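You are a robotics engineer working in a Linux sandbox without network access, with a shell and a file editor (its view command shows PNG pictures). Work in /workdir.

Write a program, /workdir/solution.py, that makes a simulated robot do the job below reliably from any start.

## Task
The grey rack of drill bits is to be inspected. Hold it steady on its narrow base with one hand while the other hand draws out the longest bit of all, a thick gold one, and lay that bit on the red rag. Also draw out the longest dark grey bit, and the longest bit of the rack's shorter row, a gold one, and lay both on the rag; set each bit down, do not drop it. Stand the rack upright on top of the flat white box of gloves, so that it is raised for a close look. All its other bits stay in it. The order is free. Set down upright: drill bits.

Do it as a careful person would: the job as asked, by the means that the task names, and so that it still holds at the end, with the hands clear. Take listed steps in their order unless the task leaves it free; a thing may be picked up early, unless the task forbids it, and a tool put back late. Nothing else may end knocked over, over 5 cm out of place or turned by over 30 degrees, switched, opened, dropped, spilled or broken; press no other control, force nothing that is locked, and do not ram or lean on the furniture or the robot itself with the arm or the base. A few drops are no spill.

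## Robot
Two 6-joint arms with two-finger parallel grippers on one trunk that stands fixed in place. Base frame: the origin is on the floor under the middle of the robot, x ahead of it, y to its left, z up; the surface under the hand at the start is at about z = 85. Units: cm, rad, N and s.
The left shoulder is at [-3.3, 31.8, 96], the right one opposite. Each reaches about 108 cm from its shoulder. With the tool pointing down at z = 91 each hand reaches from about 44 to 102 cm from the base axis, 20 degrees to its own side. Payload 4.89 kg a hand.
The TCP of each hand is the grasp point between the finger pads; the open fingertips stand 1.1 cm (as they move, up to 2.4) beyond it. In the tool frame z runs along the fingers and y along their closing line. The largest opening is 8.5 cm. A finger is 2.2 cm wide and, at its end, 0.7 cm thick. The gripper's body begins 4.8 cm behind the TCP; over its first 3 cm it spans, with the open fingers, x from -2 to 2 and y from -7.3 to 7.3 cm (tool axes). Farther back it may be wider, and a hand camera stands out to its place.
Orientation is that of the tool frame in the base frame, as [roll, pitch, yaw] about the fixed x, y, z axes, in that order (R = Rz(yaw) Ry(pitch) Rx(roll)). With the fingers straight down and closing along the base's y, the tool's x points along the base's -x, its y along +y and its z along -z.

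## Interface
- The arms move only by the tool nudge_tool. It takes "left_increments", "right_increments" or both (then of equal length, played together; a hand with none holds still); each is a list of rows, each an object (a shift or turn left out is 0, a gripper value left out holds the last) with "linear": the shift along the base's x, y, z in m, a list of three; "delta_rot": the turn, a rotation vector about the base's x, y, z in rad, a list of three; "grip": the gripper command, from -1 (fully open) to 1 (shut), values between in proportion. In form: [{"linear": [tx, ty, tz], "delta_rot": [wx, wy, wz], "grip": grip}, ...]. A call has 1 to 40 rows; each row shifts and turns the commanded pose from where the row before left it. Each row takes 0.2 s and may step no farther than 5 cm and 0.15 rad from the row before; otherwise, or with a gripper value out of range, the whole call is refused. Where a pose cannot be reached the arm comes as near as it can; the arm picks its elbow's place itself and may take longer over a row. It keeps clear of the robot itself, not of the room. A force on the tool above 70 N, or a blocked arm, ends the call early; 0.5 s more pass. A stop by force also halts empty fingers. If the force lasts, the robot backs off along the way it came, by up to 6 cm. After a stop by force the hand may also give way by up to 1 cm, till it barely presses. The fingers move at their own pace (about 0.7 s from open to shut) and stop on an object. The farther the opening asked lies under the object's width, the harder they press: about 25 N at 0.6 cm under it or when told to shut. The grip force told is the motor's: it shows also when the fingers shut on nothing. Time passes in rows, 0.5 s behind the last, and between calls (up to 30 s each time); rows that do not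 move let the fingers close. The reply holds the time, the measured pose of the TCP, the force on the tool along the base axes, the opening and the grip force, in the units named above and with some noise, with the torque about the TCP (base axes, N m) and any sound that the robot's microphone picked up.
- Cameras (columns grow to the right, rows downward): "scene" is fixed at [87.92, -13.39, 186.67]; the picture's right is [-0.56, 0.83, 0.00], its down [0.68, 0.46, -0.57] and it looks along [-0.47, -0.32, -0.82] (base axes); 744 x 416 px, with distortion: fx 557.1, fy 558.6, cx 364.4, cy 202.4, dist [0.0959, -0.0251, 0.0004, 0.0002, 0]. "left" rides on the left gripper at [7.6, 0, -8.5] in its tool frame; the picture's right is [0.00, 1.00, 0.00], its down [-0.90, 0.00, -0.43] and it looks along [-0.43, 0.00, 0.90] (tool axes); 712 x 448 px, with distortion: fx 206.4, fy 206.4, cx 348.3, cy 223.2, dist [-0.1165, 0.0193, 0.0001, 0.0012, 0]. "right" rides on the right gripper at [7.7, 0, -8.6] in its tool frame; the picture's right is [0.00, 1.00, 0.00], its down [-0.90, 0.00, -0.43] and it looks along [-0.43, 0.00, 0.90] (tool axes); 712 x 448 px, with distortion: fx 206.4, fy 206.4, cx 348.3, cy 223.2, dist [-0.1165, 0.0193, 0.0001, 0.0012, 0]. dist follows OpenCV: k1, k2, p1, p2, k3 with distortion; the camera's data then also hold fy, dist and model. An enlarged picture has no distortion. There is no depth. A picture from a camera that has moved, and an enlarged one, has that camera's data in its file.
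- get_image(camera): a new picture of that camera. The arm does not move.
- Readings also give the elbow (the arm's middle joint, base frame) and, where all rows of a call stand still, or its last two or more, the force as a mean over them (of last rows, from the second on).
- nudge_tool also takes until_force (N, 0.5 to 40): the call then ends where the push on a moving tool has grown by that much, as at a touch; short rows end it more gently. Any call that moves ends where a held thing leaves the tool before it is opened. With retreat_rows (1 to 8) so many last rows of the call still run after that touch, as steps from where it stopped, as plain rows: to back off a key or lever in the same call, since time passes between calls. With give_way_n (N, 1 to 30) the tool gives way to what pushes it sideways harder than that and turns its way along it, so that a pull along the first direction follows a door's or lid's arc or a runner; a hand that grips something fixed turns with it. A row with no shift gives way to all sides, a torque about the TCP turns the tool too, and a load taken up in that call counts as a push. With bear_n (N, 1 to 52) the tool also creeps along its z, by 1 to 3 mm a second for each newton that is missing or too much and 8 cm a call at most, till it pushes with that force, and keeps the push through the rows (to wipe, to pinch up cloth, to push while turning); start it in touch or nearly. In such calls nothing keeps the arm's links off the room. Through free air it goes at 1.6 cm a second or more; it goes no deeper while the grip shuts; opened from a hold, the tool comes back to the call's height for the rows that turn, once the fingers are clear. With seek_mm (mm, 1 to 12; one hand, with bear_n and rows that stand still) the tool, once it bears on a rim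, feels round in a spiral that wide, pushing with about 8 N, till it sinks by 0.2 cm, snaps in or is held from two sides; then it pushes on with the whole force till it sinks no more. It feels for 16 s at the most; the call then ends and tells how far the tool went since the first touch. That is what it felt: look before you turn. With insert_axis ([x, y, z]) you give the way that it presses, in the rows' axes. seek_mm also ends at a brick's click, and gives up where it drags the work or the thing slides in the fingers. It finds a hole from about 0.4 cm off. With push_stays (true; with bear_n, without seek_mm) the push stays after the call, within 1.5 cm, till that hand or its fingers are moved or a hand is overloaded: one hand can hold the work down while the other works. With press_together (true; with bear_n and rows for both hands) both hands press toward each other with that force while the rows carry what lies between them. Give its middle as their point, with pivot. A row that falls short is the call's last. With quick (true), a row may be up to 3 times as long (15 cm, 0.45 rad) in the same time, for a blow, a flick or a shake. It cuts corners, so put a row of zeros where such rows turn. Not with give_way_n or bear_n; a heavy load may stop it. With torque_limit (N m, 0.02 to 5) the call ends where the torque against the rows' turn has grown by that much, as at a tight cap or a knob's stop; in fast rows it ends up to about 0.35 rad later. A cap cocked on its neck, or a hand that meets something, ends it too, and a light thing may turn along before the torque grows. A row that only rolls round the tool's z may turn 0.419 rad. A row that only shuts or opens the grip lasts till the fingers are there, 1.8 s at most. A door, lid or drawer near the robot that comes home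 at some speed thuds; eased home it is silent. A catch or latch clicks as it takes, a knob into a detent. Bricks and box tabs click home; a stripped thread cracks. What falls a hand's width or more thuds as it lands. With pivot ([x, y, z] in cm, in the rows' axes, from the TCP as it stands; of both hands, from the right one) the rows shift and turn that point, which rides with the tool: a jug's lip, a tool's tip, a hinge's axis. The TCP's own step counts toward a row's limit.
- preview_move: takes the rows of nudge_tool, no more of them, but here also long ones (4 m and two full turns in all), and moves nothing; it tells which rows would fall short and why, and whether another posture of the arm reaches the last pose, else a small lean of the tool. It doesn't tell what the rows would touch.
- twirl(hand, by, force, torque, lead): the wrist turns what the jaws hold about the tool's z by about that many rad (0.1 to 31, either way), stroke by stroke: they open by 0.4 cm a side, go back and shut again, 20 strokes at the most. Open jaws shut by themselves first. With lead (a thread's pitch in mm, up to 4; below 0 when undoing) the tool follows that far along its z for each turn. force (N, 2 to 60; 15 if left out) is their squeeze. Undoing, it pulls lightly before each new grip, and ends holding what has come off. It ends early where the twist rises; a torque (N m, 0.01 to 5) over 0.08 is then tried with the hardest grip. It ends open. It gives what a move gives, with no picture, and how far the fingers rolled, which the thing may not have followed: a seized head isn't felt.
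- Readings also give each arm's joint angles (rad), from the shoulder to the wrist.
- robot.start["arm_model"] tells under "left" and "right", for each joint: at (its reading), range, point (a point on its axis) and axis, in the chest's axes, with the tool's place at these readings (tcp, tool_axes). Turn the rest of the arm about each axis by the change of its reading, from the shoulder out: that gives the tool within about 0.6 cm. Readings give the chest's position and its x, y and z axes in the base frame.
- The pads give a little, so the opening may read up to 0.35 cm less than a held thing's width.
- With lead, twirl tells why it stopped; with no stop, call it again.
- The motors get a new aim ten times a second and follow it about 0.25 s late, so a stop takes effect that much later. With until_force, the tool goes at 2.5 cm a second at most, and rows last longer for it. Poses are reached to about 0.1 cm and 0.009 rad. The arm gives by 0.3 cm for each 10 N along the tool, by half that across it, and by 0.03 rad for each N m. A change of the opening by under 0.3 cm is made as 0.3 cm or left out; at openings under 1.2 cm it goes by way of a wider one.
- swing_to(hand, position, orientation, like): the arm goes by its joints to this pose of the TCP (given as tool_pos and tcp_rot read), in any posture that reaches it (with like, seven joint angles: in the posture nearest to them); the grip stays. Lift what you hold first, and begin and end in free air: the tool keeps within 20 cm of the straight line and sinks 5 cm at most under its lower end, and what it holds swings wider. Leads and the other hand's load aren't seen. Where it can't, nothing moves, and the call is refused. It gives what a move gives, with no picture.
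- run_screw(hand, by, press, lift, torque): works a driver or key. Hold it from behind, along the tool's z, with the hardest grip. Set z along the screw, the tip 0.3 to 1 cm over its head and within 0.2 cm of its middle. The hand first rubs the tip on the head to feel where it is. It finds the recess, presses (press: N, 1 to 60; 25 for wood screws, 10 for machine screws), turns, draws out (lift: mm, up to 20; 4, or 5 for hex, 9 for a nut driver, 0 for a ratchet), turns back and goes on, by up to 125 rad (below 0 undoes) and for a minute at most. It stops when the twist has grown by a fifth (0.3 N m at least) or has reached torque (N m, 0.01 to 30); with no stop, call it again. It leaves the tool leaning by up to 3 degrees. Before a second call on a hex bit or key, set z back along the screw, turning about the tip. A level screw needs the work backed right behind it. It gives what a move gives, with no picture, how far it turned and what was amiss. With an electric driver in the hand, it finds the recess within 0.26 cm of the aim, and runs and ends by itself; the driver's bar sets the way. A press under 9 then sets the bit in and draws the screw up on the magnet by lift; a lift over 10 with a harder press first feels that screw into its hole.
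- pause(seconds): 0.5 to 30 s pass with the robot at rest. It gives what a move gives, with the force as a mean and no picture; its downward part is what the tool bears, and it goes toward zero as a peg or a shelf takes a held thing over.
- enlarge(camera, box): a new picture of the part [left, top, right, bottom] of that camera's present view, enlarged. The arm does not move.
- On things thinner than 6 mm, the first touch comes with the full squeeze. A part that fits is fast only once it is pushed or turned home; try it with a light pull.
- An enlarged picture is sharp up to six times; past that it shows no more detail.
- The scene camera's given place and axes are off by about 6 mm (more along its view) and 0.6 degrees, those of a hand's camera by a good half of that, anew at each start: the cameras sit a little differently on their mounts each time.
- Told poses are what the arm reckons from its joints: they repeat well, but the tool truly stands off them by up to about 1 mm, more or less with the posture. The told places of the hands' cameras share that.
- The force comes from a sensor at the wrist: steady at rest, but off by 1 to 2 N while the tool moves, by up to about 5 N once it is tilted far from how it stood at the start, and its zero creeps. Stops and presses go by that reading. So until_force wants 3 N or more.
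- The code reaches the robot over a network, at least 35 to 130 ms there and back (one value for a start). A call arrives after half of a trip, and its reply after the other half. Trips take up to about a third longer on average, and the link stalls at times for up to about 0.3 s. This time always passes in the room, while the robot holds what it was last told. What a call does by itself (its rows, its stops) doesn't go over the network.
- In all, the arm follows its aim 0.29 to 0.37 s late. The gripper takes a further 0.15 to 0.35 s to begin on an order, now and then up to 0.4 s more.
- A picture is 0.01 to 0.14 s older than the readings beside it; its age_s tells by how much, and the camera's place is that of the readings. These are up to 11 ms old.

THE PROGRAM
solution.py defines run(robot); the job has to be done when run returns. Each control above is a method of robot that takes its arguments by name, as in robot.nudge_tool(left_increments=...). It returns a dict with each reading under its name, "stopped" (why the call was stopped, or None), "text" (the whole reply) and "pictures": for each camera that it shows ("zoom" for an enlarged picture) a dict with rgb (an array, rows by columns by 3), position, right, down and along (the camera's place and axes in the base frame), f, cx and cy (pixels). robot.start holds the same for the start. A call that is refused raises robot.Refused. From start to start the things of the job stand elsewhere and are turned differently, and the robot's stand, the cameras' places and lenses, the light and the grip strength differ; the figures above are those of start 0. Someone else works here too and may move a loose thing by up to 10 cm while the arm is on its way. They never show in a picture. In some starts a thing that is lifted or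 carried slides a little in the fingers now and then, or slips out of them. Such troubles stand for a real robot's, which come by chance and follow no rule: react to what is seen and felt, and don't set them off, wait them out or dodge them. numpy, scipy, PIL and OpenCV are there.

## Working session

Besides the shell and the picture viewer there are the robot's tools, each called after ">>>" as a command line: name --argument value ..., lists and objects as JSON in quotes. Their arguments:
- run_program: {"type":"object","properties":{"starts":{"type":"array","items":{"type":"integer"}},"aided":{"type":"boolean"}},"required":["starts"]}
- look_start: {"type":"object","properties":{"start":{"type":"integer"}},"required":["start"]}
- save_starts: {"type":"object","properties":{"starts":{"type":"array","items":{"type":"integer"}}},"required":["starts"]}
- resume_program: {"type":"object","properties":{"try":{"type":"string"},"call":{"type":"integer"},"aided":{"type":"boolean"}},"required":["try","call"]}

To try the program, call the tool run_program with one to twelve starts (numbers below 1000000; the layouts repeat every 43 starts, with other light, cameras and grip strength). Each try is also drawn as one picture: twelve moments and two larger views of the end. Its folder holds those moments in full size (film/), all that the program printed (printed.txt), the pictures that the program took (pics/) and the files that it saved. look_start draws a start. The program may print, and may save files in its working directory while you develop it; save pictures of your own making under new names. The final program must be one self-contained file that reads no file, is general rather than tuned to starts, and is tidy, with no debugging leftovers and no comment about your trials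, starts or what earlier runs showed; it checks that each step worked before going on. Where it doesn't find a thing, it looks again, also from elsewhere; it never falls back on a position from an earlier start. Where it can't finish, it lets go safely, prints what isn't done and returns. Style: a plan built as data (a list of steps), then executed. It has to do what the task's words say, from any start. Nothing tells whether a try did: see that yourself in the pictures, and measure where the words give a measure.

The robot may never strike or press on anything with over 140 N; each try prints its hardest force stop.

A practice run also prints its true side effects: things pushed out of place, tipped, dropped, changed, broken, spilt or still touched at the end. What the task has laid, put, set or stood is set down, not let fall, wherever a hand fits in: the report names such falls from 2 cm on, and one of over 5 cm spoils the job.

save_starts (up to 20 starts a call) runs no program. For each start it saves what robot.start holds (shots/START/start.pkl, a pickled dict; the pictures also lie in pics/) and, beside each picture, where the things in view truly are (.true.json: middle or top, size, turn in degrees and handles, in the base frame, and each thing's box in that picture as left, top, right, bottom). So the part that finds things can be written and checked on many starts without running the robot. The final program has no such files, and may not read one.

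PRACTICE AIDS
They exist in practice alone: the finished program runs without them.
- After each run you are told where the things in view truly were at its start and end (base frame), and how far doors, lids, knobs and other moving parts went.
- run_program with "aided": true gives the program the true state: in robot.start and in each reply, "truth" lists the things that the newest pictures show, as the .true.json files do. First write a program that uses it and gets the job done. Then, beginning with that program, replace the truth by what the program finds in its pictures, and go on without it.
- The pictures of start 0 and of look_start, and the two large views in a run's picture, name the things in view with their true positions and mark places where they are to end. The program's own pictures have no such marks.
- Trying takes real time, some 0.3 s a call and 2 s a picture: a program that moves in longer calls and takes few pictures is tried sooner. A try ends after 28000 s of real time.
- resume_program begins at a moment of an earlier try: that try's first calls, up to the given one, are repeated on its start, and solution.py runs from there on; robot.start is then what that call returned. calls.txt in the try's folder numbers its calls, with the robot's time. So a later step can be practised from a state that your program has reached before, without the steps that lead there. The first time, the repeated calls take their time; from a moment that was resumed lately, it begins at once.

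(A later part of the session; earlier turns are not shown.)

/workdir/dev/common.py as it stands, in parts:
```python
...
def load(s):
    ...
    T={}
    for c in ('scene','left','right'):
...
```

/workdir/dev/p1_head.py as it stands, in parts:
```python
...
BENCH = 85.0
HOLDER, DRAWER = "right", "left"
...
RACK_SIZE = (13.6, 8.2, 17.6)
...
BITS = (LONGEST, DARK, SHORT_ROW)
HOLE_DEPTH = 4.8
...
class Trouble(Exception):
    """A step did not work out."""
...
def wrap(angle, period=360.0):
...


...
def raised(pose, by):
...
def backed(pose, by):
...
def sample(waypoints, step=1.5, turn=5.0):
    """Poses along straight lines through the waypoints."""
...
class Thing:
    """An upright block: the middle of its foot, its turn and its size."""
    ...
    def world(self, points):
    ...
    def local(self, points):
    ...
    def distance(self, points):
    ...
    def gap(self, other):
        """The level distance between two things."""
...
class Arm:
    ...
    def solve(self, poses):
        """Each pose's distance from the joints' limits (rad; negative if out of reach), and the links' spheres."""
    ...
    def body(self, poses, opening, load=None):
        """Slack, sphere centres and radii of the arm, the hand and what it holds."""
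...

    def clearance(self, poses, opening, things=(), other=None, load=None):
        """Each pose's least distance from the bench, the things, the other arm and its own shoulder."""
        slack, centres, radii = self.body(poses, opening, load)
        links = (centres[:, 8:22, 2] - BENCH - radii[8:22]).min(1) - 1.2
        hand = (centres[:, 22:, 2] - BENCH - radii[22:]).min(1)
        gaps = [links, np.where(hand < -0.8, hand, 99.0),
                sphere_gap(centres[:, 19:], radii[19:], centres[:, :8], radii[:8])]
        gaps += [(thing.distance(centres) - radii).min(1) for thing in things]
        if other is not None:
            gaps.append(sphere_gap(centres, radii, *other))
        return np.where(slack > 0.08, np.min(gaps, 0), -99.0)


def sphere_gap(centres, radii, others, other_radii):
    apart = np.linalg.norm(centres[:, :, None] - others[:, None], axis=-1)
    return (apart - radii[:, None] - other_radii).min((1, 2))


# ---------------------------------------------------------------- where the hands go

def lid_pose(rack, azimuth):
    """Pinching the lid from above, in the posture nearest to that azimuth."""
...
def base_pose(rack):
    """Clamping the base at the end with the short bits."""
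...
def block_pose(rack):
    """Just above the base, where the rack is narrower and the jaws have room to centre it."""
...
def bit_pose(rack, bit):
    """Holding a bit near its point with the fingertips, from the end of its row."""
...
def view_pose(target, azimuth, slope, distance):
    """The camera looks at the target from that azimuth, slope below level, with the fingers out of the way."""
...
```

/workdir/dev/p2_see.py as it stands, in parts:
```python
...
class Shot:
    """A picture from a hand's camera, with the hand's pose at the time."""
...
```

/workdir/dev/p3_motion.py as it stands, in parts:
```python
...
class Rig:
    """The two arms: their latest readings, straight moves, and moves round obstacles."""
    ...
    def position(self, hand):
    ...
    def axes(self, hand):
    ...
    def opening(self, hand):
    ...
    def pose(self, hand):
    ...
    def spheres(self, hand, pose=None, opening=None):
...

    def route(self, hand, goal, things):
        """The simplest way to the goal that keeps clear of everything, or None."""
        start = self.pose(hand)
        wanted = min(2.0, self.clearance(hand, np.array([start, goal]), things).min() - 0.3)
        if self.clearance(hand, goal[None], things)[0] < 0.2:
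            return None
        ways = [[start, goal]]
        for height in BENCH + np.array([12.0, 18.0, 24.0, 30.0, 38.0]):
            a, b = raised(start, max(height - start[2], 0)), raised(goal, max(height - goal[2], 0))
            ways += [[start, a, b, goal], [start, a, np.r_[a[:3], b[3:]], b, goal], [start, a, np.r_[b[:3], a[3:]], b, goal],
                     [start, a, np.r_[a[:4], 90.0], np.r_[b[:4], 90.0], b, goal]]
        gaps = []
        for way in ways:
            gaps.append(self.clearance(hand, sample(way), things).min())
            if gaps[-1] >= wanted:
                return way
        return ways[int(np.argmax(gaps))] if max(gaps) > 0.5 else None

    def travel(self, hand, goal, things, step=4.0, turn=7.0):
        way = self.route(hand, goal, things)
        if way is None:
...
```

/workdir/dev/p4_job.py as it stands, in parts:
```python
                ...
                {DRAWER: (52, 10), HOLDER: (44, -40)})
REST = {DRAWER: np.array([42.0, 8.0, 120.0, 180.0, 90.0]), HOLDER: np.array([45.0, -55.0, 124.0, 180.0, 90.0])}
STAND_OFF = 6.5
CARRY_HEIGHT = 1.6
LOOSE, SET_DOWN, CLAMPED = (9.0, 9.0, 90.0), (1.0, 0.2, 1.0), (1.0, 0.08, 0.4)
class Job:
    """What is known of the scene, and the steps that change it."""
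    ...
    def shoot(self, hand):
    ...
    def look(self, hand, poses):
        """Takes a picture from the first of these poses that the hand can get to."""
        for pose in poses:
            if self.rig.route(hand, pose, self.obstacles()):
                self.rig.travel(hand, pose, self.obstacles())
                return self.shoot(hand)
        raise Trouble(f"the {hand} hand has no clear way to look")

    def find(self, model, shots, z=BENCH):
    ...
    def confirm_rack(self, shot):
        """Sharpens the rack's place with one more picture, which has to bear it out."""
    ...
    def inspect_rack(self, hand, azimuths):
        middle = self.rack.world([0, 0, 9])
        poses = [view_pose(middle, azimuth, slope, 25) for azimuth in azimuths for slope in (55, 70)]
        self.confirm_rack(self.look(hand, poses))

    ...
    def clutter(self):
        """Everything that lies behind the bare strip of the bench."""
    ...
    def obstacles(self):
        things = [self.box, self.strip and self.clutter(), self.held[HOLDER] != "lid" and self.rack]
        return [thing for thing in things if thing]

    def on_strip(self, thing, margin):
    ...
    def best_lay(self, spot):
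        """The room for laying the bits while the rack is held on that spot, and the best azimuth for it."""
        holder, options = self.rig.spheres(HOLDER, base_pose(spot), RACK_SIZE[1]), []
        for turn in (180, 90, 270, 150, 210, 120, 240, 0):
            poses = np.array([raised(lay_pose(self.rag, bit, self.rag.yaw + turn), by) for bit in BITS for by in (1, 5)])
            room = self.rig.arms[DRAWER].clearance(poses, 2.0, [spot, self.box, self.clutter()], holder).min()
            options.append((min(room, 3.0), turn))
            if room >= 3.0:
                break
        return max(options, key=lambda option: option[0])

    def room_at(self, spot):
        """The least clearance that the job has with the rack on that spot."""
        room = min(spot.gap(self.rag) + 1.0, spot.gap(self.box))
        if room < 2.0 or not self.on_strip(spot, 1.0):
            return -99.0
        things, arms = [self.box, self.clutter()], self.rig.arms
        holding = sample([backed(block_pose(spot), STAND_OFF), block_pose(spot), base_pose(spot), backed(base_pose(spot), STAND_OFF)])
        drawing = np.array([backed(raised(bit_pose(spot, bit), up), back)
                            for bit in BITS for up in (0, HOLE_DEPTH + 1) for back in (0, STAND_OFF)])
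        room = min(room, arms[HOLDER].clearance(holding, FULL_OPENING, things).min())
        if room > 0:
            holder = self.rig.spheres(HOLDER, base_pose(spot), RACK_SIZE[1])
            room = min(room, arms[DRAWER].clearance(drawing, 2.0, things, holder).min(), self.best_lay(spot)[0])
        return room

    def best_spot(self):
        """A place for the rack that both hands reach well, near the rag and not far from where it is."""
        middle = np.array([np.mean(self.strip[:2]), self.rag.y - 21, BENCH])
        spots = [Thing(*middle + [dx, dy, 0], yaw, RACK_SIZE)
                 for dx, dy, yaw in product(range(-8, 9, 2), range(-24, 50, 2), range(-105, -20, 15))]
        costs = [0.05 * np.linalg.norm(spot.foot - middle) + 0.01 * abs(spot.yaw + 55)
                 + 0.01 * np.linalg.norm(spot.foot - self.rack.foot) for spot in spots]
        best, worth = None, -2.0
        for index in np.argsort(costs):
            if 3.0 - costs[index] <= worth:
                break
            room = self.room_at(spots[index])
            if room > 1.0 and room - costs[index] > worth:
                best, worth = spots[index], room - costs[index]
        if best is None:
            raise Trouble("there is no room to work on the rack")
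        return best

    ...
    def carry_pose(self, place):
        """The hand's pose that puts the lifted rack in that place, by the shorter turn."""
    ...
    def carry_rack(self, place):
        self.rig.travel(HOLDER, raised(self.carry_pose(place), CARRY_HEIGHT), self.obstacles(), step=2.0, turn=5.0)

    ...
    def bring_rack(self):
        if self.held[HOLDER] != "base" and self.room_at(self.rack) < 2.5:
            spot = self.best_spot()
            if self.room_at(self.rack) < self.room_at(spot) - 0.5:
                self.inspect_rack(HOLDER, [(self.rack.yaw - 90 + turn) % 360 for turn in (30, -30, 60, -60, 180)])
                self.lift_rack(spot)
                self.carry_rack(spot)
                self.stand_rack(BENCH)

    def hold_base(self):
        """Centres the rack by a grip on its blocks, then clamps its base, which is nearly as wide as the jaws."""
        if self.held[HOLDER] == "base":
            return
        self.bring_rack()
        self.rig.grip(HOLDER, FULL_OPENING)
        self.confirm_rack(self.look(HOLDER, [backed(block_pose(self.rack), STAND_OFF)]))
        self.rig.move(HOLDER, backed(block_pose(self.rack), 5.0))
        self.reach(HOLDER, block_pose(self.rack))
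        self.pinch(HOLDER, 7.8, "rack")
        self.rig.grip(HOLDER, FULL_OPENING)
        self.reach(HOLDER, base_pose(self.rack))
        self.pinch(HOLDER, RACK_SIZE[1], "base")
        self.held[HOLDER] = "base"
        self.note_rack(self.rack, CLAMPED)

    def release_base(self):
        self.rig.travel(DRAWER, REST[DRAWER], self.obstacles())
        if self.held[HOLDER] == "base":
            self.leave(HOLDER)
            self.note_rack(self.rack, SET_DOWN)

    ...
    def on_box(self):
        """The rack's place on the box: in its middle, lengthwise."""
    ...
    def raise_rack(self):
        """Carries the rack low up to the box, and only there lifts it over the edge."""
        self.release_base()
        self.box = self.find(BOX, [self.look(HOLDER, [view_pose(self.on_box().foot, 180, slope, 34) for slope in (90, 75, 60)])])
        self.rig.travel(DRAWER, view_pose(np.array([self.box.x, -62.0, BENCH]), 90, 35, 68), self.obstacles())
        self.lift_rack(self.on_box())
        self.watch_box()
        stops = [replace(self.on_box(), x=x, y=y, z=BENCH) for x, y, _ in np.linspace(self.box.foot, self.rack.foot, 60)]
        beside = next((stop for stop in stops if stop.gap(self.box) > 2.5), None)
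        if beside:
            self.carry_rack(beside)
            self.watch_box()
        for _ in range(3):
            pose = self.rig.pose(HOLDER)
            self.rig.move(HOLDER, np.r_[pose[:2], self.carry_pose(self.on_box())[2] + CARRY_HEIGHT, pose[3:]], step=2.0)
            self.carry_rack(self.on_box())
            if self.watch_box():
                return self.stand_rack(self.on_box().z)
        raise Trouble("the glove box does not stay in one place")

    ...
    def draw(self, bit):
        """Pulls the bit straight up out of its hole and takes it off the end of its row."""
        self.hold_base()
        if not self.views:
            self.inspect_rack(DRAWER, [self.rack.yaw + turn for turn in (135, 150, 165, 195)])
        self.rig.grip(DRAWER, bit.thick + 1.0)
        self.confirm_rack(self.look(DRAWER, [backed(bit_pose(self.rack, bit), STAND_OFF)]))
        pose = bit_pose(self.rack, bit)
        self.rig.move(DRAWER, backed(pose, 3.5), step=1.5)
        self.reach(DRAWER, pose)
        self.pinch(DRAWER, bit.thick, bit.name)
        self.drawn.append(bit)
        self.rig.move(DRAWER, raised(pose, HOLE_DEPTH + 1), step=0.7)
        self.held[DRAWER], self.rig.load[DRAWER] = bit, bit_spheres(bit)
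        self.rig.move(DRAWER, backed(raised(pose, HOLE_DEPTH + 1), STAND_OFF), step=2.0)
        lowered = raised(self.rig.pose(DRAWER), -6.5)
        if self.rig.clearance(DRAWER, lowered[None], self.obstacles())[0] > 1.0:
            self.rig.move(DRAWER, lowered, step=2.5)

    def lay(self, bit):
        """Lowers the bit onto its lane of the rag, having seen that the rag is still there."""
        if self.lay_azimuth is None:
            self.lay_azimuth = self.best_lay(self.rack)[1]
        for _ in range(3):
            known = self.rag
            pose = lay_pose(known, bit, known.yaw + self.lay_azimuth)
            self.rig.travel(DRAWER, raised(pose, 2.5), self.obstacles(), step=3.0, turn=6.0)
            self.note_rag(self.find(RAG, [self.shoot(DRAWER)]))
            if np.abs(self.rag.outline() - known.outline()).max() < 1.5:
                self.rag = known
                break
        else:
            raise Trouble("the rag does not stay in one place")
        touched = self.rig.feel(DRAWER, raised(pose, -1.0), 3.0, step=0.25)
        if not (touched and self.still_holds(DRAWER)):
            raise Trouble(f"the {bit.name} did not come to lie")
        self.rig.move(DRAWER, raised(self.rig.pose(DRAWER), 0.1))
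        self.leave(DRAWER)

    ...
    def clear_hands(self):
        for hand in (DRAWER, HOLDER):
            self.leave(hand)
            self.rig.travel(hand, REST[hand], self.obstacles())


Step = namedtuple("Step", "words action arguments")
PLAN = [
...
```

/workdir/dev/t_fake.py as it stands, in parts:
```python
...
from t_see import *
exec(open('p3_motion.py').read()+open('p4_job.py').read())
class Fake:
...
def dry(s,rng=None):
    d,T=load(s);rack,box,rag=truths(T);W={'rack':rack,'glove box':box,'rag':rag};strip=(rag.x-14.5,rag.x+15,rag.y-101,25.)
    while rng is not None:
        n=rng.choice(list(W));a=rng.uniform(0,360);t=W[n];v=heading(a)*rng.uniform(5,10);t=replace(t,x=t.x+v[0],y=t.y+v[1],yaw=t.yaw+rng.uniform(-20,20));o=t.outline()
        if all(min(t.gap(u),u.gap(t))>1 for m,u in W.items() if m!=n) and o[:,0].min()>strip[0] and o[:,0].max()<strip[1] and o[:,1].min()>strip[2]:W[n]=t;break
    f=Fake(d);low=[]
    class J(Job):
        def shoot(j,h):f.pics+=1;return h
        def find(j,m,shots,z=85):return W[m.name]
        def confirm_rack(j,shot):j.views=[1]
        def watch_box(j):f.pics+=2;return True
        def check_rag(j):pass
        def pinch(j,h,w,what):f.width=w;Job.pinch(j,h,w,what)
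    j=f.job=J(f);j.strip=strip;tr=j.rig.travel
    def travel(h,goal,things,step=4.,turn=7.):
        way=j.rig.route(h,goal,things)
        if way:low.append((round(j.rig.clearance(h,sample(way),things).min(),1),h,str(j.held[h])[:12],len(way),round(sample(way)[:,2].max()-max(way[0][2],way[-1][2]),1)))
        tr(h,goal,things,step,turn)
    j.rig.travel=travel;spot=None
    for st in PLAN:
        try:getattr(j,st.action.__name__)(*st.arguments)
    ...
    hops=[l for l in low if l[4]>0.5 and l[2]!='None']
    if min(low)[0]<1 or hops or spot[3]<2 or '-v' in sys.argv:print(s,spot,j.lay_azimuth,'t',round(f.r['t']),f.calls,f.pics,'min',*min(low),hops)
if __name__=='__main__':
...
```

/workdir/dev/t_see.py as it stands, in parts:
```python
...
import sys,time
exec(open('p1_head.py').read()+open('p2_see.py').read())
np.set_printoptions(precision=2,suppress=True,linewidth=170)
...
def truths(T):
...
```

```bash
cd /workdir/dev; ./r <<'E' 2>&1 | sed 's/np.float64//g' | cut -c1-260
from t_fake import *
import t_fake
orig=Rig.route
def route(s,hand,goal,things):
    w=orig(s,hand,goal,things);start=s.pose(hand)
    c=s.clearance(hand,np.array([start,goal]),things)
    if w is None or s.clearance(hand,sample(w),things).min()<1:
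        P=np.array([start,goal]);A=s.arms[hand];o=s.spheres(DRAWER if hand==HOLDER else HOLDER)
        print('   ',hand,start,goal,'way',w is not None,'slack',A.solve(P)[0],'free',A.clearance(P,s.opening(hand),[],None,s.load[hand]),'other',A.clearance(P,s.opening(hand),[],o,s.load[hand]),[(t.size[0],A.clearance(P,s.opening(hand),[t],None,s.load[hand]).round(1).tolist()) for t in things])
    return w
Rig.route=route
for s in (5,6,8,14,25,29,26,10,28):print(s);dry(s)
E
```

```text
5
    right [ 52.78 -55.   120.74 180.    84.4 ] [ 50.08 -44.74 110.79 359.71 119.4 ] way False slack [ 0.7  -0.34] free [ 26.48 -99.  ] other [ 26.48 -99.  ] [(21.5, [26.5, -99.0]), (60, [26.5, -99.0]), (13.6, [17.4, -99.0])]
    right [ 52.78 -55.   120.74 180.    84.4 ] [ 45.62 -44.72 111.11 359.71 104.4 ] way False slack [ 0.7  -0.43] free [ 26.48 -99.  ] other [ 26.48 -99.  ] [(21.5, [26.5, -99.0]), (60, [26.5, -99.0]), (13.6, [17.4, -99.0])]
    right [ 43.51 -43.38 102.4  239.71  90.  ] [ 47.89   7.32 102.4   75.    90.  ] way False slack [0.7  0.56] free [20.62 26.46] other [20.62 -1.8 ] [(21.5, [3.1, 26.5]), (60, [9.9, 13.0])]
    right [ 43.51 -43.38 102.4  239.71  90.  ] [ 47.89   7.32 102.4   75.    90.  ] way False slack [0.7  0.56] free [20.62 26.46] other [20.62 -1.8 ] [(21.5, [3.1, 26.5]), (60, [9.9, 13.0])]
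5 FAIL bring the rack within reach of both hands no clear way for the right hand | rack 47 -45 60 glove box 49 -63 167 rag 48 -19 0 None
6
    right [ 58.57 -45.02 102.4   29.09  90.  ] [ 51.68 -38.95 102.4  105.    90.  ] way True slack [0.7 0.7] free [25.45 23.55] other [24.89 20.38] [(21.5, [25.2, 23.5]), (60, [-1.1, 9.0])]
    right [ 58.57 -45.02 102.4   29.09  90.  ] [ 51.68 -38.95 102.4  105.    90.  ] way True slack [0.7 0.7] free [25.45 23.55] other [24.89 20.38] [(21.5, [25.2, 23.5]), (60, [-1.1, 9.0])]
    left [ 52.78  -5.   120.74 180.    84.4 ] [ 50.29 -37.19 110.79  60.   119.4 ] way False slack [ 0.49 -0.3 ] free [ 26.55 -99.  ] other [ 26.55 -99.  ] [(21.5, [26.6, -99.0]), (60, [26.6, -99.0]), (13.6, [26.6, -99.0])]
    left [ 52.78  -5.   120.74 180.    84.4 ] [ 48.06 -41.05 111.11  60.   104.4 ] way False slack [ 0.49 -0.3 ] free [ 26.55 -99.  ] other [ 26.55 -99.  ] [(21.5, [26.6, -99.0]), (60, [26.6, -99.0]), (13.6, [26.6, -99.0])]
6 (0, -21, -75, 3.0) 180 t 203 89 22 min -1.1 right lid 2 0.0 []
8
    right [ 54.17 -41.4  102.4  156.14  90.  ] [ 42.89   7.32 102.4   75.    90.  ] way False slack [0.7  0.51] free [24.5  26.48] other [22.77 -0.72] [(21.5, [6.1, 22.7]), (60, [-2.6, 13.0])]
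    right [ 54.17 -41.4  102.4  156.14  90.  ] [ 42.89   7.32 102.4   75.    90.  ] way False slack [0.7  0.51] free [24.5  26.48] other [22.77 -0.72] [(21.5, [6.1, 22.7]), (60, [-2.6, 13.0])]
8 FAIL bring the rack within reach of both hands no clear way for the right hand | rack 53 -45 -24 glove box 39 -63 33 rag 43 -19 0 None
14
    right [ 42.53 -41.1  102.4  102.94  90.  ] [ 47.89   7.32 102.4  255.    90.  ] way False slack [0.7 0.7] free [20.32 26.46] other [20.32 -1.8 ] [(21.5, [5.6, 26.5]), (60, [12.0, 13.0])]
    right [ 42.53 -41.1  102.4  102.94  90.  ] [ 47.89   7.32 102.4  255.    90.  ] way False slack [0.7 0.7] free [20.32 26.46] other [20.32 -1.8 ] [(21.5, [5.6, 26.5]), (60, [12.0, 13.0])]
14 FAIL bring the rack within reach of both hands no clear way for the right hand | rack 46 -40 103 glove box 49 -64 90 rag 48 -19 0 None
25
    right [ 57.   -36.52 102.4  109.88  90.  ] [ 47.89   7.32 102.4   75.    90.  ] way False slack [0.7  0.56] free [25.16 26.46] other [18.16 -1.81] [(21.5, [8.7, 26.5]), (60, [3.2, 13.0])]
    right [ 57.   -36.52 102.4  109.88  90.  ] [ 47.89   7.32 102.4   75.    90.  ] way False slack [0.7  0.56] free [25.16 26.46] other [18.16 -1.81] [(21.5, [8.7, 26.5]), (60, [3.2, 13.0])]
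25 FAIL bring the rack within reach of both hands no clear way for the right hand | rack 54 -38 -70 glove box 45 -64 53 rag 48 -19 0 None
29
    right [ 57.45 -42.69 102.4    5.88  90.  ] [ 49.25 -38.18 102.4  120.    90.  ] way True slack [0.29 0.7 ] free [25.19 22.66] other [23.16 21.31] [(21.5, [16.8, 11.1]), (60, [-0.8, 10.0])]
    right [ 57.45 -42.69 102.4    5.88  90.  ] [ 49.25 -38.18 102.4  120.    90.  ] way True slack [0.29 0.7 ] free [25.19 22.66] other [23.16 21.31] [(21.5, [16.8, 11.1]), (60, [-0.8, 10.0])]
29 (-2, -21, -60, 3.0) 180 t 207 92 22 min -0.8 right lid 2 0.0 []
26
    left [ 44.55 -30.76 101.73 126.   168.  ] [ 58.87 -22.6   90.26 180.    78.  ] way True slack [0.7  0.28] free [ 4.51 23.43] other [ 4.51 13.89] [(21.5, [4.5, 23.4]), (60, [4.5, 6.6]), (13.6, [2.2, 7.8])]
    left [ 44.55 -30.76 101.73 126.   168.  ] [ 58.87 -22.6   90.26 180.    78.  ] way True slack [0.7  0.28] free [ 4.51 23.43] other [ 4.51 13.89] [(21.5, [4.5, 23.4]), (60, [4.5, 6.6]), (13.6, [2.2, 7.8])]
    left [ 60.23 -22.6   94.12 180.    78.  ] [ 42.03 -30.74 100.24 126.   160.  ] way True slack [0.08 0.7 ] free [-99.     6.73] other [-99.     6.73] [(21.5, [-99.0, 6.7]), (60, [-99.0, 6.7]), (13.6, [-99.0, 3.5])]
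    left [ 60.23 -22.6   94.12 180.    78.  ] [ 42.03 -30.74 100.24 126.   160.  ] way True slack [0.08 0.7 ] free [-99.     6.73] other [-99.     6.73] [(21.5, [-99.0, 6.7]), (60, [-99.0, 6.7]), (13.6, [-99.0, 3.5])]
    left [ 60.23 -22.6   94.12 180.    78.  ] [ 42.03 -30.74 100.24 126.   160.  ] way True slack [0.08 0.7 ] free [-99.     6.73] other [-99.     6.73] [(21.5, [-99.0, 6.7]), (60, [-99.0, 6.7]), (13.6, [-99.0, 3.5])]
26 (-2, -21, -60, 3.0) 180 t 207 89 22 min -99.0 left None 2 0.0 []
10
    left [ 52.78  -5.   120.74 180.    84.4 ] [ 47.45 -31.84 110.79 435.   119.4 ] way False slack [ 0.49 -2.23] free [ 26.56 -99.  ] other [ 26.56 -99.  ] [(21.5, [26.6, -99.0]), (60, [26.6, -99.0]), (13.6, [24.7, -99.0])]
    left [ 52.78  -5.   120.74 180.    84.4 ] [ 46.29 -36.15 111.11 435.   104.4 ] way False slack [ 0.49 -2.3 ] free [ 26.56 -99.  ] other [ 26.56 -99.  ] [(21.5, [26.6, -99.0]), (60, [26.6, -99.0]), (13.6, [24.7, -99.0])]
    left [ 52.78  -5.   120.74 180.    84.4 ] [ 46.55 -31.72 110.79 450.   119.4 ] way False slack [ 0.49 -2.53] free [ 26.56 -99.  ] other [ 26.56 -99.  ] [(21.5, [26.6, -99.0]), (60, [26.6, -99.0]), (13.6, [24.7, -99.0])]
    left [ 52.78  -5.   120.74 180.    84.4 ] [ 46.55 -36.19 111.11 450.   104.4 ] way False slack [ 0.49 -2.57] free [ 26.56 -99.  ] other [ 26.56 -99.  ] [(21.5, [26.6, -99.0]), (60, [26.6, -99.0]), (13.6, [24.7, -99.0])]
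    left [ 52.78  -5.   120.74 180.    84.4 ] [ 45.65 -31.84 110.79 465.   119.4 ] way False slack [ 0.49 -2.83] free [ 26.56 -99.  ] other [ 26.56 -99.  ] [(21.5, [26.6, -99.0]), (60, [26.6, -99.0]), (13.6, [24.7, -99.0])]
    left [ 52.78  -5.   120.74 180.    84.4 ] [ 46.81 -36.15 111.11 465.   104.4 ] way False slack [ 0.49 -2.84] free [ 26.56 -99.  ] other [ 26.56 -99.  ] [(21.5, [26.6, -99.0]), (60, [26.6, -99.0]), (13.6, [24.7, -99.0])]
    left [ 52.78  -5.   120.74 180.    84.4 ] [ 44.09 -32.74 110.79 495.   119.4 ] way False slack [ 0.49 -3.39] free [ 26.56 -99.  ] other [ 26.56 -99.  ] [(21.5, [26.6, -99.0]), (60, [26.6, -99.0]), (13.6, [24.7, -99.0])]
    left [ 52.78  -5.   120.74 180.    84.4 ] [ 47.25 -35.9  111.11 495.   104.4 ] way False slack [ 0.49 -3.38] free [ 26.56 -99.  ] other [ 26.56 -99.  ] [(21.5, [26.6, -99.0]), (60, [26.6, -99.0]), (13.6, [24.7, -99.0])]
10 FAIL lay the longest bit on the rag the left hand has no clear way to look | rack 46 -38 158 glove box 44 -65 154 rag 48 -14 0 (-2, -21, -60, 3.0)
28
    left [ 52.78  -5.   120.74 180.    84.4 ] [ 49.45 -39.84 110.79  75.   119.4 ] way False slack [0.49 0.  ] free [ 26.56 -99.  ] other [ 26.56 -99.  ] [(21.5, [26.6, -99.0]), (60, [26.6, -99.0]), (13.6, [26.6, -99.0])]
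    left [ 52.78  -5.   120.74 180.    84.4 ] [ 48.29 -44.15 111.11  75.   104.4 ] way False slack [ 0.49 -0.3 ] free [ 26.56 -99.  ] other [ 26.56 -99.  ] [(21.5, [26.6, -99.0]), (60, [26.6, -99.0]), (13.6, [26.6, -99.0])]
    left [ 41.55 -33.76 101.73 126.   168.  ] [ 53.87 -27.6   90.26 180.    78.  ] way False slack [0.7  0.22] free [ 4.53 23.44] other [ 4.53 12.06] [(21.5, [4.5, 23.4]), (60, [4.5, 6.6]), (13.6, [2.2, 5.2])]
    left [ 41.55 -33.76 101.73 126.   168.  ] [ 53.87 -27.6   90.26 180.    78.  ] way False slack [0.7  0.22] free [ 4.53 23.44] other [ 4.53 12.06] [(21.5, [4.5, 23.4]), (60, [4.5, 6.6]), (13.6, [2.2, 5.2])]
28 FAIL lay the longest dark grey bit on the rag no clear way for the left hand | rack 56 -46 -90 glove box 50 -72 178 rag 48 -24 0 (0, -19, -60, 2.3)
```

```bash
cd /workdir/dev; python3 - <<'E'
s=open('p1_head.py').read()
a=s.index('    def clearance(');b=s.index('def sphere_gap')
s=s[:a]+'''    def clearance(self, poses, opening, things=(), other=None, load=None):
        """The least room along the poses: to the joints' limits, the bench, its own shoulder, each thing, the other arm."""
        slack, centres, radii = self.body(poses, opening, load)
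        heights = centres[..., 2] - BENCH - radii
        hand = heights[:, 22:].min()
        gaps = [15 * (slack.min() - 0.08), heights[:, 8:22].min() - 1.2, hand if hand < -0.8 else 99.0,
                sphere_gap(centres[:, 19:], radii[19:], centres[:, :8], radii[:8])]
        gaps += [(thing.distance(centres) - radii).min() for thing in things]
        return np.array(gaps + [sphere_gap(centres, radii, *other) if other else 99.0])


def sphere_gap(centres, radii, others, other_radii):
    apart = np.linalg.norm(centres[:, :, None] - others[:, None], axis=-1)
    return (apart - radii[:, None] - other_radii).min()
'''+s[s.index('\n\n# ---------------------------------------------------------------- where'):]
open('p1_head.py','w').write(s)
s=open('p3_motion.py').read()
a=s.index('    def route(');b=s.index('    def travel(')
s=s[:a]+'''    def route(self, hand, goal, things):
        """The simplest way to the goal that keeps clear of everything, or None."""
        start = self.pose(hand)
        if self.clearance(hand, goal[None], things).min() < 0.2:
            return None
        wanted = np.minimum(self.clearance(hand, np.array([start, goal]), things) - 0.3, 2.0)
        ways = [[start, goal]]
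        for height in BENCH + np.array([0.0, 12.0, 18.0, 24.0, 30.0, 38.0]):
            a, b = raised(start, max(height - start[2], 0)), raised(goal, max(height - goal[2], 0))
            ways += [[start, a, b, goal], [start, a, np.r_[a[:3], b[3:]], b, goal], [start, a, np.r_[b[:3], a[3:]], b, goal],
                     [start, a, np.r_[a[:4], 90.0], np.r_[b[:4], 90.0], b, goal]]
        spare = []
        for way in ways:
            gaps = self.clearance(hand, sample(way), things)
            if (gaps >= wanted).all():
                return way
            spare.append(gaps[gaps < wanted].min())
        return ways[int(np.argmax(spare))] if max(spare) > 0.5 else None

'''+s[b:]
open('p3_motion.py','w').write(s)
s=open('p4_job.py').read()
s=s.replace("(180, 90, 270, 150, 210, 120, 240, 0)","(225, 270, 240, 210, 180, 300, 135, 90)")
s=s.replace("self.obstacles())[0] > 1.0","self.obstacles()).min() > 1.0")
s=s.replace("view_pose(middle, azimuth, slope, 25)","view_pose(middle, azimuth % 360, slope, 25)").replace("[(self.rack.yaw - 90 + turn) % 360 for turn in (30, -30, 60, -60, 180)]","[self.rack.yaw + turn for turn in (-60, -120, -30, -150, 90)]")
open('p4_job.py','w').write(s)
E
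./r <<'E' 2>&1 | sed 's/np.float64//g' | cut -c1-260
from t_fake import *
for s in (5,8,14,25,28,12):
    d,T=load(s);j=Job(Fake(d));j.rack,j.box,j.rag=truths(T);rag=j.rag;j.strip=(rag.x-14.5,rag.x+15,rag.y-101,25.)
    R=[]
    for dx,dy,yaw in product(range(-8,9,2),range(-24,-12,1),range(-110,10,10)):
        sp=Thing(rag.x+dx,rag.y+dy,85,yaw,RACK_SIZE)
        if sp.gap(rag)<.3 or sp.gap(j.box)<2 or not j.on_strip(sp,1):continue
        h=j.rig.arms[HOLDER].clearance(sample([backed(block_pose(sp), STAND_OFF), block_pose(sp), base_pose(sp), backed(base_pose(sp), STAND_OFF)]),8.5,[j.box,j.clutter()])
        dr=np.array([backed(raised(bit_pose(sp, bit), up), back) for bit in BITS for up in (0, HOLE_DEPTH + 1) for back in (0, STAND_OFF)])
        g=j.rig.arms[DRAWER].clearance(dr,2,[j.box,j.clutter()],j.rig.spheres(HOLDER,base_pose(sp),8.2))
        R.append((round(min(h.min(),g.min()),1),dx,dy,yaw,round(sp.gap(rag),1),h.round(1).tolist(),g.round(1).tolist()))
    print(s,j.box.foot-rag.foot,j.box.yaw)
    for r in sorted(R)[::-1][:3]:print('  ',r)
E
```

```text
5 [  0.4 -43.4   0. ] 167.0
   ((2.5), 0, -17, -60, (0.6), [7.9, 10.9, 99.0, 25.8, 2.6, 2.5, 99.0], [9.3, 3.9, 99.0, 21.4, 20.5, 17.8, 6.5])
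   ((2.2), -2, -17, -60, (0.6), [8.0, 10.9, 99.0, 25.3, 2.2, 4.1, 99.0], [9.3, 3.9, 99.0, 21.3, 20.4, 19.5, 5.3])
   ((1.8), -4, -17, -60, (0.6), [8.1, 10.9, 99.0, 24.0, 1.8, 5.7, 99.0], [9.3, 3.9, 99.0, 21.1, 20.4, 21.3, 4.2])
8 [ -4.4 -44.2   0. ] 33.0
   ((2.5), -8, -16, -100, (0.6), [3.9, 10.9, 99.0, 4.6, 2.5, 17.1, 99.0], [2.8, 4.2, 99.0, 23.1, 23.1, 10.7, 7.9])
   ((1.8), -8, -17, -100, (1.5), [4.1, 10.9, 99.0, 4.9, 1.8, 17.1, 99.0], [3.0, 4.2, 99.0, 23.2, 22.2, 10.5, 7.5])
   ((1.4), 0, -17, -70, (0.7), [7.6, 10.9, 99.0, 21.5, 1.4, 3.9, 99.0], [8.8, 3.9, 99.0, 20.6, 20.5, 15.0, 7.0])
14 [  0.9 -44.7   0. ] 90.0
   ((2.1), -8, -16, -100, (0.6), [5.2, 10.9, 99.0, 10.5, 2.1, 17.1, 99.0], [2.2, 4.3, 99.0, 24.0, 22.6, 11.5, 9.5])
   ((1.5), -2, -17, -50, (0.7), [8.4, 10.9, 99.0, 26.1, 1.8, 2.3, 99.0], [8.6, 3.9, 99.0, 21.7, 18.5, 20.1, 1.5])
   ((1.5), -8, -17, -100, (1.5), [5.4, 10.9, 99.0, 10.8, 1.5, 17.1, 99.0], [2.3, 4.3, 99.0, 24.0, 21.6, 11.3, 9.5])
25 [ -3.1 -45.2   0. ] 53.0
   ((2.3), -8, -17, -100, (1.5), [5.4, 10.9, 99.0, 10.8, 2.4, 17.1, 99.0], [2.3, 4.3, 99.0, 24.0, 21.2, 11.3, 9.5])
   ((2.2), -8, -16, -100, (0.6), [5.2, 10.9, 99.0, 10.5, 2.9, 17.1, 99.0], [2.2, 4.3, 99.0, 24.0, 22.1, 11.5, 9.5])
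   ((2.0), 0, -17, -60, (0.6), [7.9, 10.9, 99.0, 25.8, 2.0, 2.5, 99.0], [9.3, 3.9, 99.0, 21.4, 18.9, 17.8, 6.5])
28 [  1.3 -47.7   0. ] 178.0
   ((3.4), 0, -17, -70, (0.7), [7.7, 10.9, 99.0, 25.4, 3.4, 3.9, 99.0], [8.8, 3.9, 99.0, 22.0, 27.4, 15.1, 7.5])
   ((3.3), -2, -17, -70, (0.7), [7.9, 10.9, 99.0, 24.9, 3.3, 5.7, 99.0], [8.9, 3.9, 99.0, 21.9, 27.4, 16.8, 6.2])
   ((3.2), -4, -17, -70, (0.7), [8.0, 10.9, 99.0, 23.3, 3.2, 7.5, 99.0], [9.0, 3.9, 99.0, 21.7, 27.3, 18.5, 5.0])
12 [ -4.4 -55.1   0. ] -19.0
   ((4.1), 2, -23, -90, (7.7), [5.9, 10.9, 99.0, 21.9, 4.7, 5.5, 99.0], [4.1, 4.1, 99.0, 23.7, 29.5, 6.8, 9.5])
   ((4.1), 0, -22, -90, (6.7), [5.9, 10.9, 99.0, 20.8, 5.0, 7.5, 99.0], [4.1, 4.1, 99.0, 23.4, 29.8, 8.5, 9.5])
   ((4.1), 0, -23, -90, (7.7), [6.1, 10.9, 99.0, 21.1, 4.1, 7.5, 99.0], [4.3, 4.1, 99.0, 23.4, 28.9, 8.4, 9.5])
```

```bash
cd /workdir/dev; python3 - <<'E'
s=open('p4_job.py').read()
s=s.replace('''        room = min(spot.gap(self.rag) + 1.0, spot.gap(self.box))
        if room < 2.0 or''','''        room = min(spot.gap(self.rag) + 1.5, spot.gap(self.box))
        if room < 2.1 or''')
s=s.replace("product(range(-8, 9, 2), range(-24, 50, 2), range(-105, -20, 15))","product(range(-8, 9, 2), range(-24, 50), range(-100, -20, 10))")
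s=s.replace("REST = {DRAWER: np.array([42.0, 8.0, 120.0, 180.0, 90.0]), HOLDER: np.array([45.0, -55.0, 124.0, 180.0, 90.0])}","REST = {DRAWER: np.array([42.0, 35.0, 122.0, 180.0, 90.0]), HOLDER: np.array([45.0, -55.0, 124.0, 180.0, 90.0])}")
s=s.replace('''        things = [self.box, self.strip and self.clutter(), self.held[HOLDER] != "lid" and self.rack]
        return [thing for thing in things if thing]
''','''        carried = self.held[HOLDER] == "lid"
        things = [self.box, self.strip and self.clutter(), not carried and self.rack,
                  carried and self.drawn and replace(self.rag, size=(15.0, 15.0, 1.3))]
        return [thing for thing in things if thing]

    def go(self, hand, pose, **pace):
        """Travels to the pose; the drawing hand, if idle, makes way."""
        if hand == HOLDER and not self.rig.route(hand, pose, self.obstacles()):
            self.rig.travel(DRAWER, REST[DRAWER], self.obstacles())
        self.rig.travel(hand, pose, self.obstacles(), **pace)
''')
s=s.replace('''        for pose in poses:
            if self.rig.route(hand, pose, self.obstacles()):
                self.rig.travel(hand, pose, self.obstacles())
                return self.shoot(hand)
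        raise Trouble(f"the {hand} hand has no clear way to look")
''','''        self.go(hand, next((pose for pose in poses if self.rig.route(hand, pose, self.obstacles())), poses[0]))
        return self.shoot(hand)
''')
s=s.replace("self.rig.travel(HOLDER, raised(self.carry_pose(place), CARRY_HEIGHT), self.obstacles(), step=2.0, turn=5.0)","self.go(HOLDER, raised(self.carry_pose(place), CARRY_HEIGHT), step=2.0, turn=5.0)")
s=s.replace("self.rig.travel(DRAWER, raised(pose, 2.5), self.obstacles(), step=3.0, turn=6.0)","self.go(DRAWER, raised(pose, 2.5), step=3.0, turn=6.0)")
s=s.replace('''        self.rig.travel(DRAWER, REST[DRAWER], self.obstacles())
        if self.held[HOLDER] == "base":''','''        if self.held[HOLDER] == "base":''')
s=s.replace('''        self.release_base()
        self.box = self.find(BOX, [self.look(HOLDER, [view_pose(self.on_box().foot, 180, slope, 34) for slope in (90, 75, 60)])])
        self.rig.travel(DRAWER, view_pose(np.array([self.box.x, -62.0, BENCH]), 90, 35, 68), self.obstacles())
''','''        self.go(DRAWER, WATCH)
        self.release_base()
        self.box = self.find(BOX, [self.look(HOLDER, [view_pose(self.on_box().foot, 180, slope, 34) for slope in (90, 75, 60)])])
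''').replace("STAND_OFF = 6.5\n","WATCH = view_pose(np.array([48.0, -62.0, BENCH]), 90, 35, 68)\nSTAND_OFF = 6.5\n")
s=s.replace('''            self.rig.travel(hand, REST[hand], self.obstacles())


Step''','''            self.go(hand, REST[hand])


Step''')
s=s.replace("for turn in (135, 150, 165, 195)]","for turn in (135, 150, 165, 195, 180)]")
open('p4_job.py','w').write(s)
s=open('p3_motion.py').read()
s=s.replace("[0.0, 12.0, 18.0, 24.0, 30.0, 38.0]","[0.0, 12.0, 20.0, 26.0, 32.0, 38.0]")
open('p3_motion.py','w').write(s)
s=open('t_fake.py').read()
s=s.replace("if min(low)[0]<1 or hops or spot[3]<2","if min(low)[0]<1 or [h for h in hops if h[4]>2] or spot[3]<1.5 or spot[1]>0")
open('t_fake.py','w').write(s)
E
(OMP_NUM_THREADS=1 timeout 570 python3 t_fake.py 0 >/tmp/o1 2>&1 & OMP_NUM_THREADS=1 timeout 570 python3 t_fake.py 1 >/tmp/o2 2>&1; wait); cat /tmp/o1 /tmp/o2 | sed 's/np.float64//g' | cut -c1-200
```

```text
0 (0, -21, -70, 3.0) 225 t 212 88 22 min 0.8 right None 2 0.0 []
1 (-2, -21, -60, 3.0) 225 t 208 88 22 min 0.7 left None 2 0.0 []
2 (0, -21, -70, 3.0) 225 t 206 88 22 min 0.4 left None 2 0.0 []
5 (0, -18, -60, 1.8) 225 t 211 92 22 min 1.6 right lid 2 0.0 [((2.2), 'left', "Bit(name='lo", 4, (3.3))]
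6 (0, -21, -70, 3.0) 225 t 206 88 22 min -1.1 right lid 2 0.0 []
8 (0, -17, -70, 1.4) 225 t 215 91 22 min -2.6 right lid 2 0.0 [((2.2), 'left', "Bit(name='lo", 4, (3.3))]
10 (-2, -21, -60, 3.0) 225 t 209 88 22 min 0.4 right None 2 0.0 []
14 (-2, -17, -50, 1.6) 225 t 222 94 22 min 1.6 right lid 2 0.0 [((2.0), 'left', "Bit(name='lo", 4, (3.3))]
18 (0, -21, -70, 3.0) 225 t 206 88 22 min 0.6 right lid 2 0.0 []
23 FAIL lay the longest bit on the rag no clear way for the left hand | rack 49 -56 -80 glove box 41 -94 -81 rag 48 -24 0 (1, -32, -80, 3.0)
26 (-2, -21, -60, 3.0) 225 t 209 88 22 min 0.3 left None 2 0.0 []
29 (0, -21, -70, 3.0) 225 t 206 88 22 min -0.8 right lid 2 0.0 []
33 (-2, -21, -60, 3.0) 225 t 208 88 22 min 0.2 left None 2 0.0 []
38 (0, -21, -70, 3.0) 225 t 211 89 22 min 0.3 right None 2 0.0 []
40 (-2, -21, -60, 3.0) 225 t 206 88 22 min 0.3 left None 2 0.0 []
41 (-2, -21, -60, 3.0) 225 t 206 88 22 min 0.7 left None 2 0.0 []
42 (-2, -21, -60, 3.0) 225 t 207 88 22 min 0.5 right lid 2 0.0 []
1.331475145883721
0 (3, -21, -70, 3.0) 225 t 214 88 22 min 0.8 right None 2 0.0 []
4 FAIL bring the rack within reach of both hands there is no room to work on the rack | rack 47 -49 -22 glove box 48 -67 165 rag 46 -25 -15 None
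5 (0, -18, -60, 1.8) 225 t 212 92 22 min 1.6 right lid 2 0.0 [((2.2), 'left', "Bit(name='lo", 4, (3.3))]
6 (0, -21, -70, 3.0) 225 t 206 88 22 min -1.1 right lid 2 0.0 []
8 (0, -17, -70, 1.4) 225 t 214 91 22 min 1.1 right lid 2 0.0 [((2.2), 'left', "Bit(name='lo", 4, (3.3))]
10 (-2, -21, -60, 3.0) 225 t 211 90 22 min 0.4 right None 2 0.0 []
12 (0, -21, -70, 3.0) 225 t 204 88 22 min 0.0 right lid 2 0.0 []
16 (0, -21, -70, 3.0) 225 t 207 88 22 min 0.4 right lid 2 0.0 []
18 (0, -21, -70, 3.0) 225 t 207 88 22 min 0.6 right lid 2 0.0 []
22 (-5, -21, -60, 3.0) 180 t 206 92 22 min 1.6 right lid 2 0.0 [((2.0), 'left', "Bit(name='lo", 4, (3.3))]
29 (0, -21, -70, 3.0) 225 t 206 88 22 min -0.8 right lid 2 0.0 []
32 (-3, -21, -70, 3.0) 270 t 227 92 22 min 0.4 left None 2 0.0 []
33 (-2, -21, -60, 3.0) 225 t 208 88 22 min 0.2 left None 2 0.0 []
34 (1, -21, -60, 3.0) 225 t 207 88 22 min 0.7 right lid 2 0.0 []
37 (0, -21, -70, 3.0) 225 t 210 88 22 min 0.8 right lid 2 0.0 []
38 (0, -21, -70, 3.0) 225 t 210 89 22 min 0.3 right None 2 0.0 []
40 (-2, -21, -60, 3.0) 225 t 205 88 22 min 0.3 left None 2 0.0 []
41 (-2, -21, -60, 3.0) 225 t 206 88 22 min 0.7 left None 2 0.0 []
42 (-3, -21, -70, 3.0) 270 t 218 88 22 min 0.5 right lid 2 0.0 []
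2.7477859424883717
```

```bash
cd /workdir/dev; cat > dev_tail.py <<'E'


# ======== practice logging only ========
import json as _json, sys as _sys, time as _time
np.set_printoptions(precision=2, suppress=True, linewidth=200)
_out = None; _log = []; _T = {}; _rig = []
def _say(*a):
    global _out
    _out = _out or open('log.txt', 'w')
    print(round(_rig[0].reading['t'], 1), *a, file=_out, flush=True)
def _true_rack():
    XY={'10':(-5.036,-.495),'9.5':(-3.6,-.495),'9':(-2.211,-.495),'8.7':(-.864,-.495),'8.5':(.443,-.495),'8':(1.729,-.495),'7.5':(2.969,-.495),'7.2':(4.164,-.495),'7':(5.322,-.495),'6.8':(-5.198,-2.7),'6.4':(-2.987,-2.7),'6':(-1.917,-2.7),'5.8':(-.869,-2.7),'5.5':(.125,-2.7),'5.2':(1.123,-2.7),'5':(2.073,-2.7),'4.8':(3.038,-2.7),'4.5':(3.944,-2.7),'4.2':(4.841,-2.7),'4':(5.695,-2.7)}
    T={t['name']:t for t in (_log[-1]['truth'] or [])}
    if 'drill index' not in T: return None
    r=T['drill index'];A=[(0,0)];B=[r['centre'][:2]];r0=Thing(*r['centre'][:2],r['foot_top_z'][0],r['yaw'],RACK_SIZE)
    for n,t in T.items():
        if 'bit' in n and np.hypot(*(r0.local(t['centre'])[:2]-XY[n.split()[0]]))<.3 and t['tilt']<2:A.append(XY[n.split()[0]]);B.append(t['centre'][:2])
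    A=np.c_[A,np.zeros(len(A))]
    f=least_squares(lambda v:np.r_[(Thing(v[0],v[1],0,v[2],0).world(A)[:,:2]-B).ravel()/.03,(v[2]-r['yaw'])/.3],[r0.x,r0.y,r0.yaw])
    return Thing(f.x[0],f.x[1],r0.z,f.x[2],RACK_SIZE)
def _wrap(cls, name, after):
    inner = getattr(cls, name)
    def outer(self, *a, **k):
        try: r = inner(self, *a, **k)
        except Trouble as e:
            _say('!!', name, e); after(self, None, *a, **k); raise
        after(self, r, *a, **k); return r
    setattr(cls, name, outer)
def _callers():
    f, names = _sys._getframe(1), []
    while f:
        if f.f_code.co_name in vars(Job) and f.f_code.co_name not in ('look', 'go', 'shoot'): names.append(f.f_code.co_name)
        f = f.f_back
    return names
def _shoot(self, hand):
    reply = self.robot.get_image(camera=hand); p = reply['pictures'][hand]; g = self.rig
    _log.append(dict(tag=(_callers() + [''])[0], t=g.reading['t'], hand=hand, pos=np.array(p['position']).tolist(), tool=g.position(hand).tolist(), axes=g.axes(hand).tolist(), opening=g.opening(hand), truth=reply.get('truth')))
    _json.dump(_log, open('log.json', 'w')); _say('pic', len(_log) - 1, hand, _log[-1]['tag'])
    for t in reply.get('truth') or []:
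        n = t['name']
        if n in ('drill index', 'shop rag', 'box of nitrile gloves', '10 mm drill bit', '9.5 mm drill bit', '6.8 mm drill bit'):
            old = _T.get(n); inrack = 'bit' in n and t['tilt'] < 4 and not self.held[DRAWER]
            if not inrack and (old is None or np.abs(np.array(old['centre']) - t['centre']).max() > 0.25 or abs(old['tilt'] - t['tilt']) > 1):
                _say('    true', n, t['centre'], t['yaw'], 'tilt', t['tilt'], t['foot_top_z'])
            _T[n] = t
    return Shot(p, hand, g.position(hand), g.axes(hand), g.opening(hand), self.mounts)
Job.shoot = _shoot
def _err(self):
    t = _true_rack()
    return t and np.r_[t.local(self.rack.foot)[:2], wrap(self.rack.yaw - t.yaw)]
_adjust = adjust; _last = [None]
def adjust(*a, **k):
    _last[0] = _adjust(*a, **k); return _last[0]
_search = search
def search(shots, model, *a, **k):
    t0 = _time.process_time(); r = _search(shots, model, *a, **k)
    _say('  search', model.name, r[0] and np.array([r[0].x, r[0].y, r[0].yaw]), round(float(r[1]), 2), 'cpu', round(_time.process_time() - t0, 1)); return r
_wrap(Job, 'confirm_rack', lambda s, r, *a: _say('  CONF', _log[-1]['tag'], _err(s), 'sup', _last[0].support, 'mount', _last[0].mounts[[0,1,2,6,7,8]]))
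_wrap(Job, 'watch_box', lambda s, r, *a: _say('  watch', r, _last[0].support, np.array([s.box.x, s.box.y, s.box.yaw])))
_wrap(Rig, '__init__', lambda s, r, *a: _rig.append(s))
_wrap(Rig, 'send', lambda s, r, h, rows, **k: _say(' ', h[0], '/'.join(_callers()[:2]), len(rows), s.pose(h), 'F', s.reading[h + '_force'], 'T', s.reading[h + '_wrist_torque'], s.opening(h), (r or '')[:110]))
_wrap(Rig, 'force', lambda s, r, h: _say('  force', h, r, s.reading[h + '_wrist_torque'], s.opening(h)))
E
cat > build.sh <<'E'
#!/bin/bash
cd /workdir/dev
cat p1_head.py p2_see.py p3_motion.py p4_job.py > ../solution.py
[ "$1" = dev ] && cat dev_tail.py >> ../solution.py
[ -n "$2" ] && cat $2 >> ../solution.py
python3 -m py_compile ../solution.py && wc -l ../solution.py
E
chmod +x build.sh; python3 - <<'E'
s=open('p4_job.py').read()
s=s.replace('''        poses = [view_pose(middle, azimuth % 360, slope, 25) for azimuth in azimuths for slope in (55, 70)]
        self.confirm_rack(self.look(hand, poses))
''','''        for azimuth, slope in product(azimuths, (55, 70, 40)):
            pose = view_pose(middle, azimuth % 360, slope, 25)
            if self.rig.route(hand, pose, self.obstacles()):
                return self.confirm_rack(self.look(hand, [pose]))
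''')
open('p4_job.py','w').write(s)
E
./build.sh dev
```

```text
1079 ../solution.py
```

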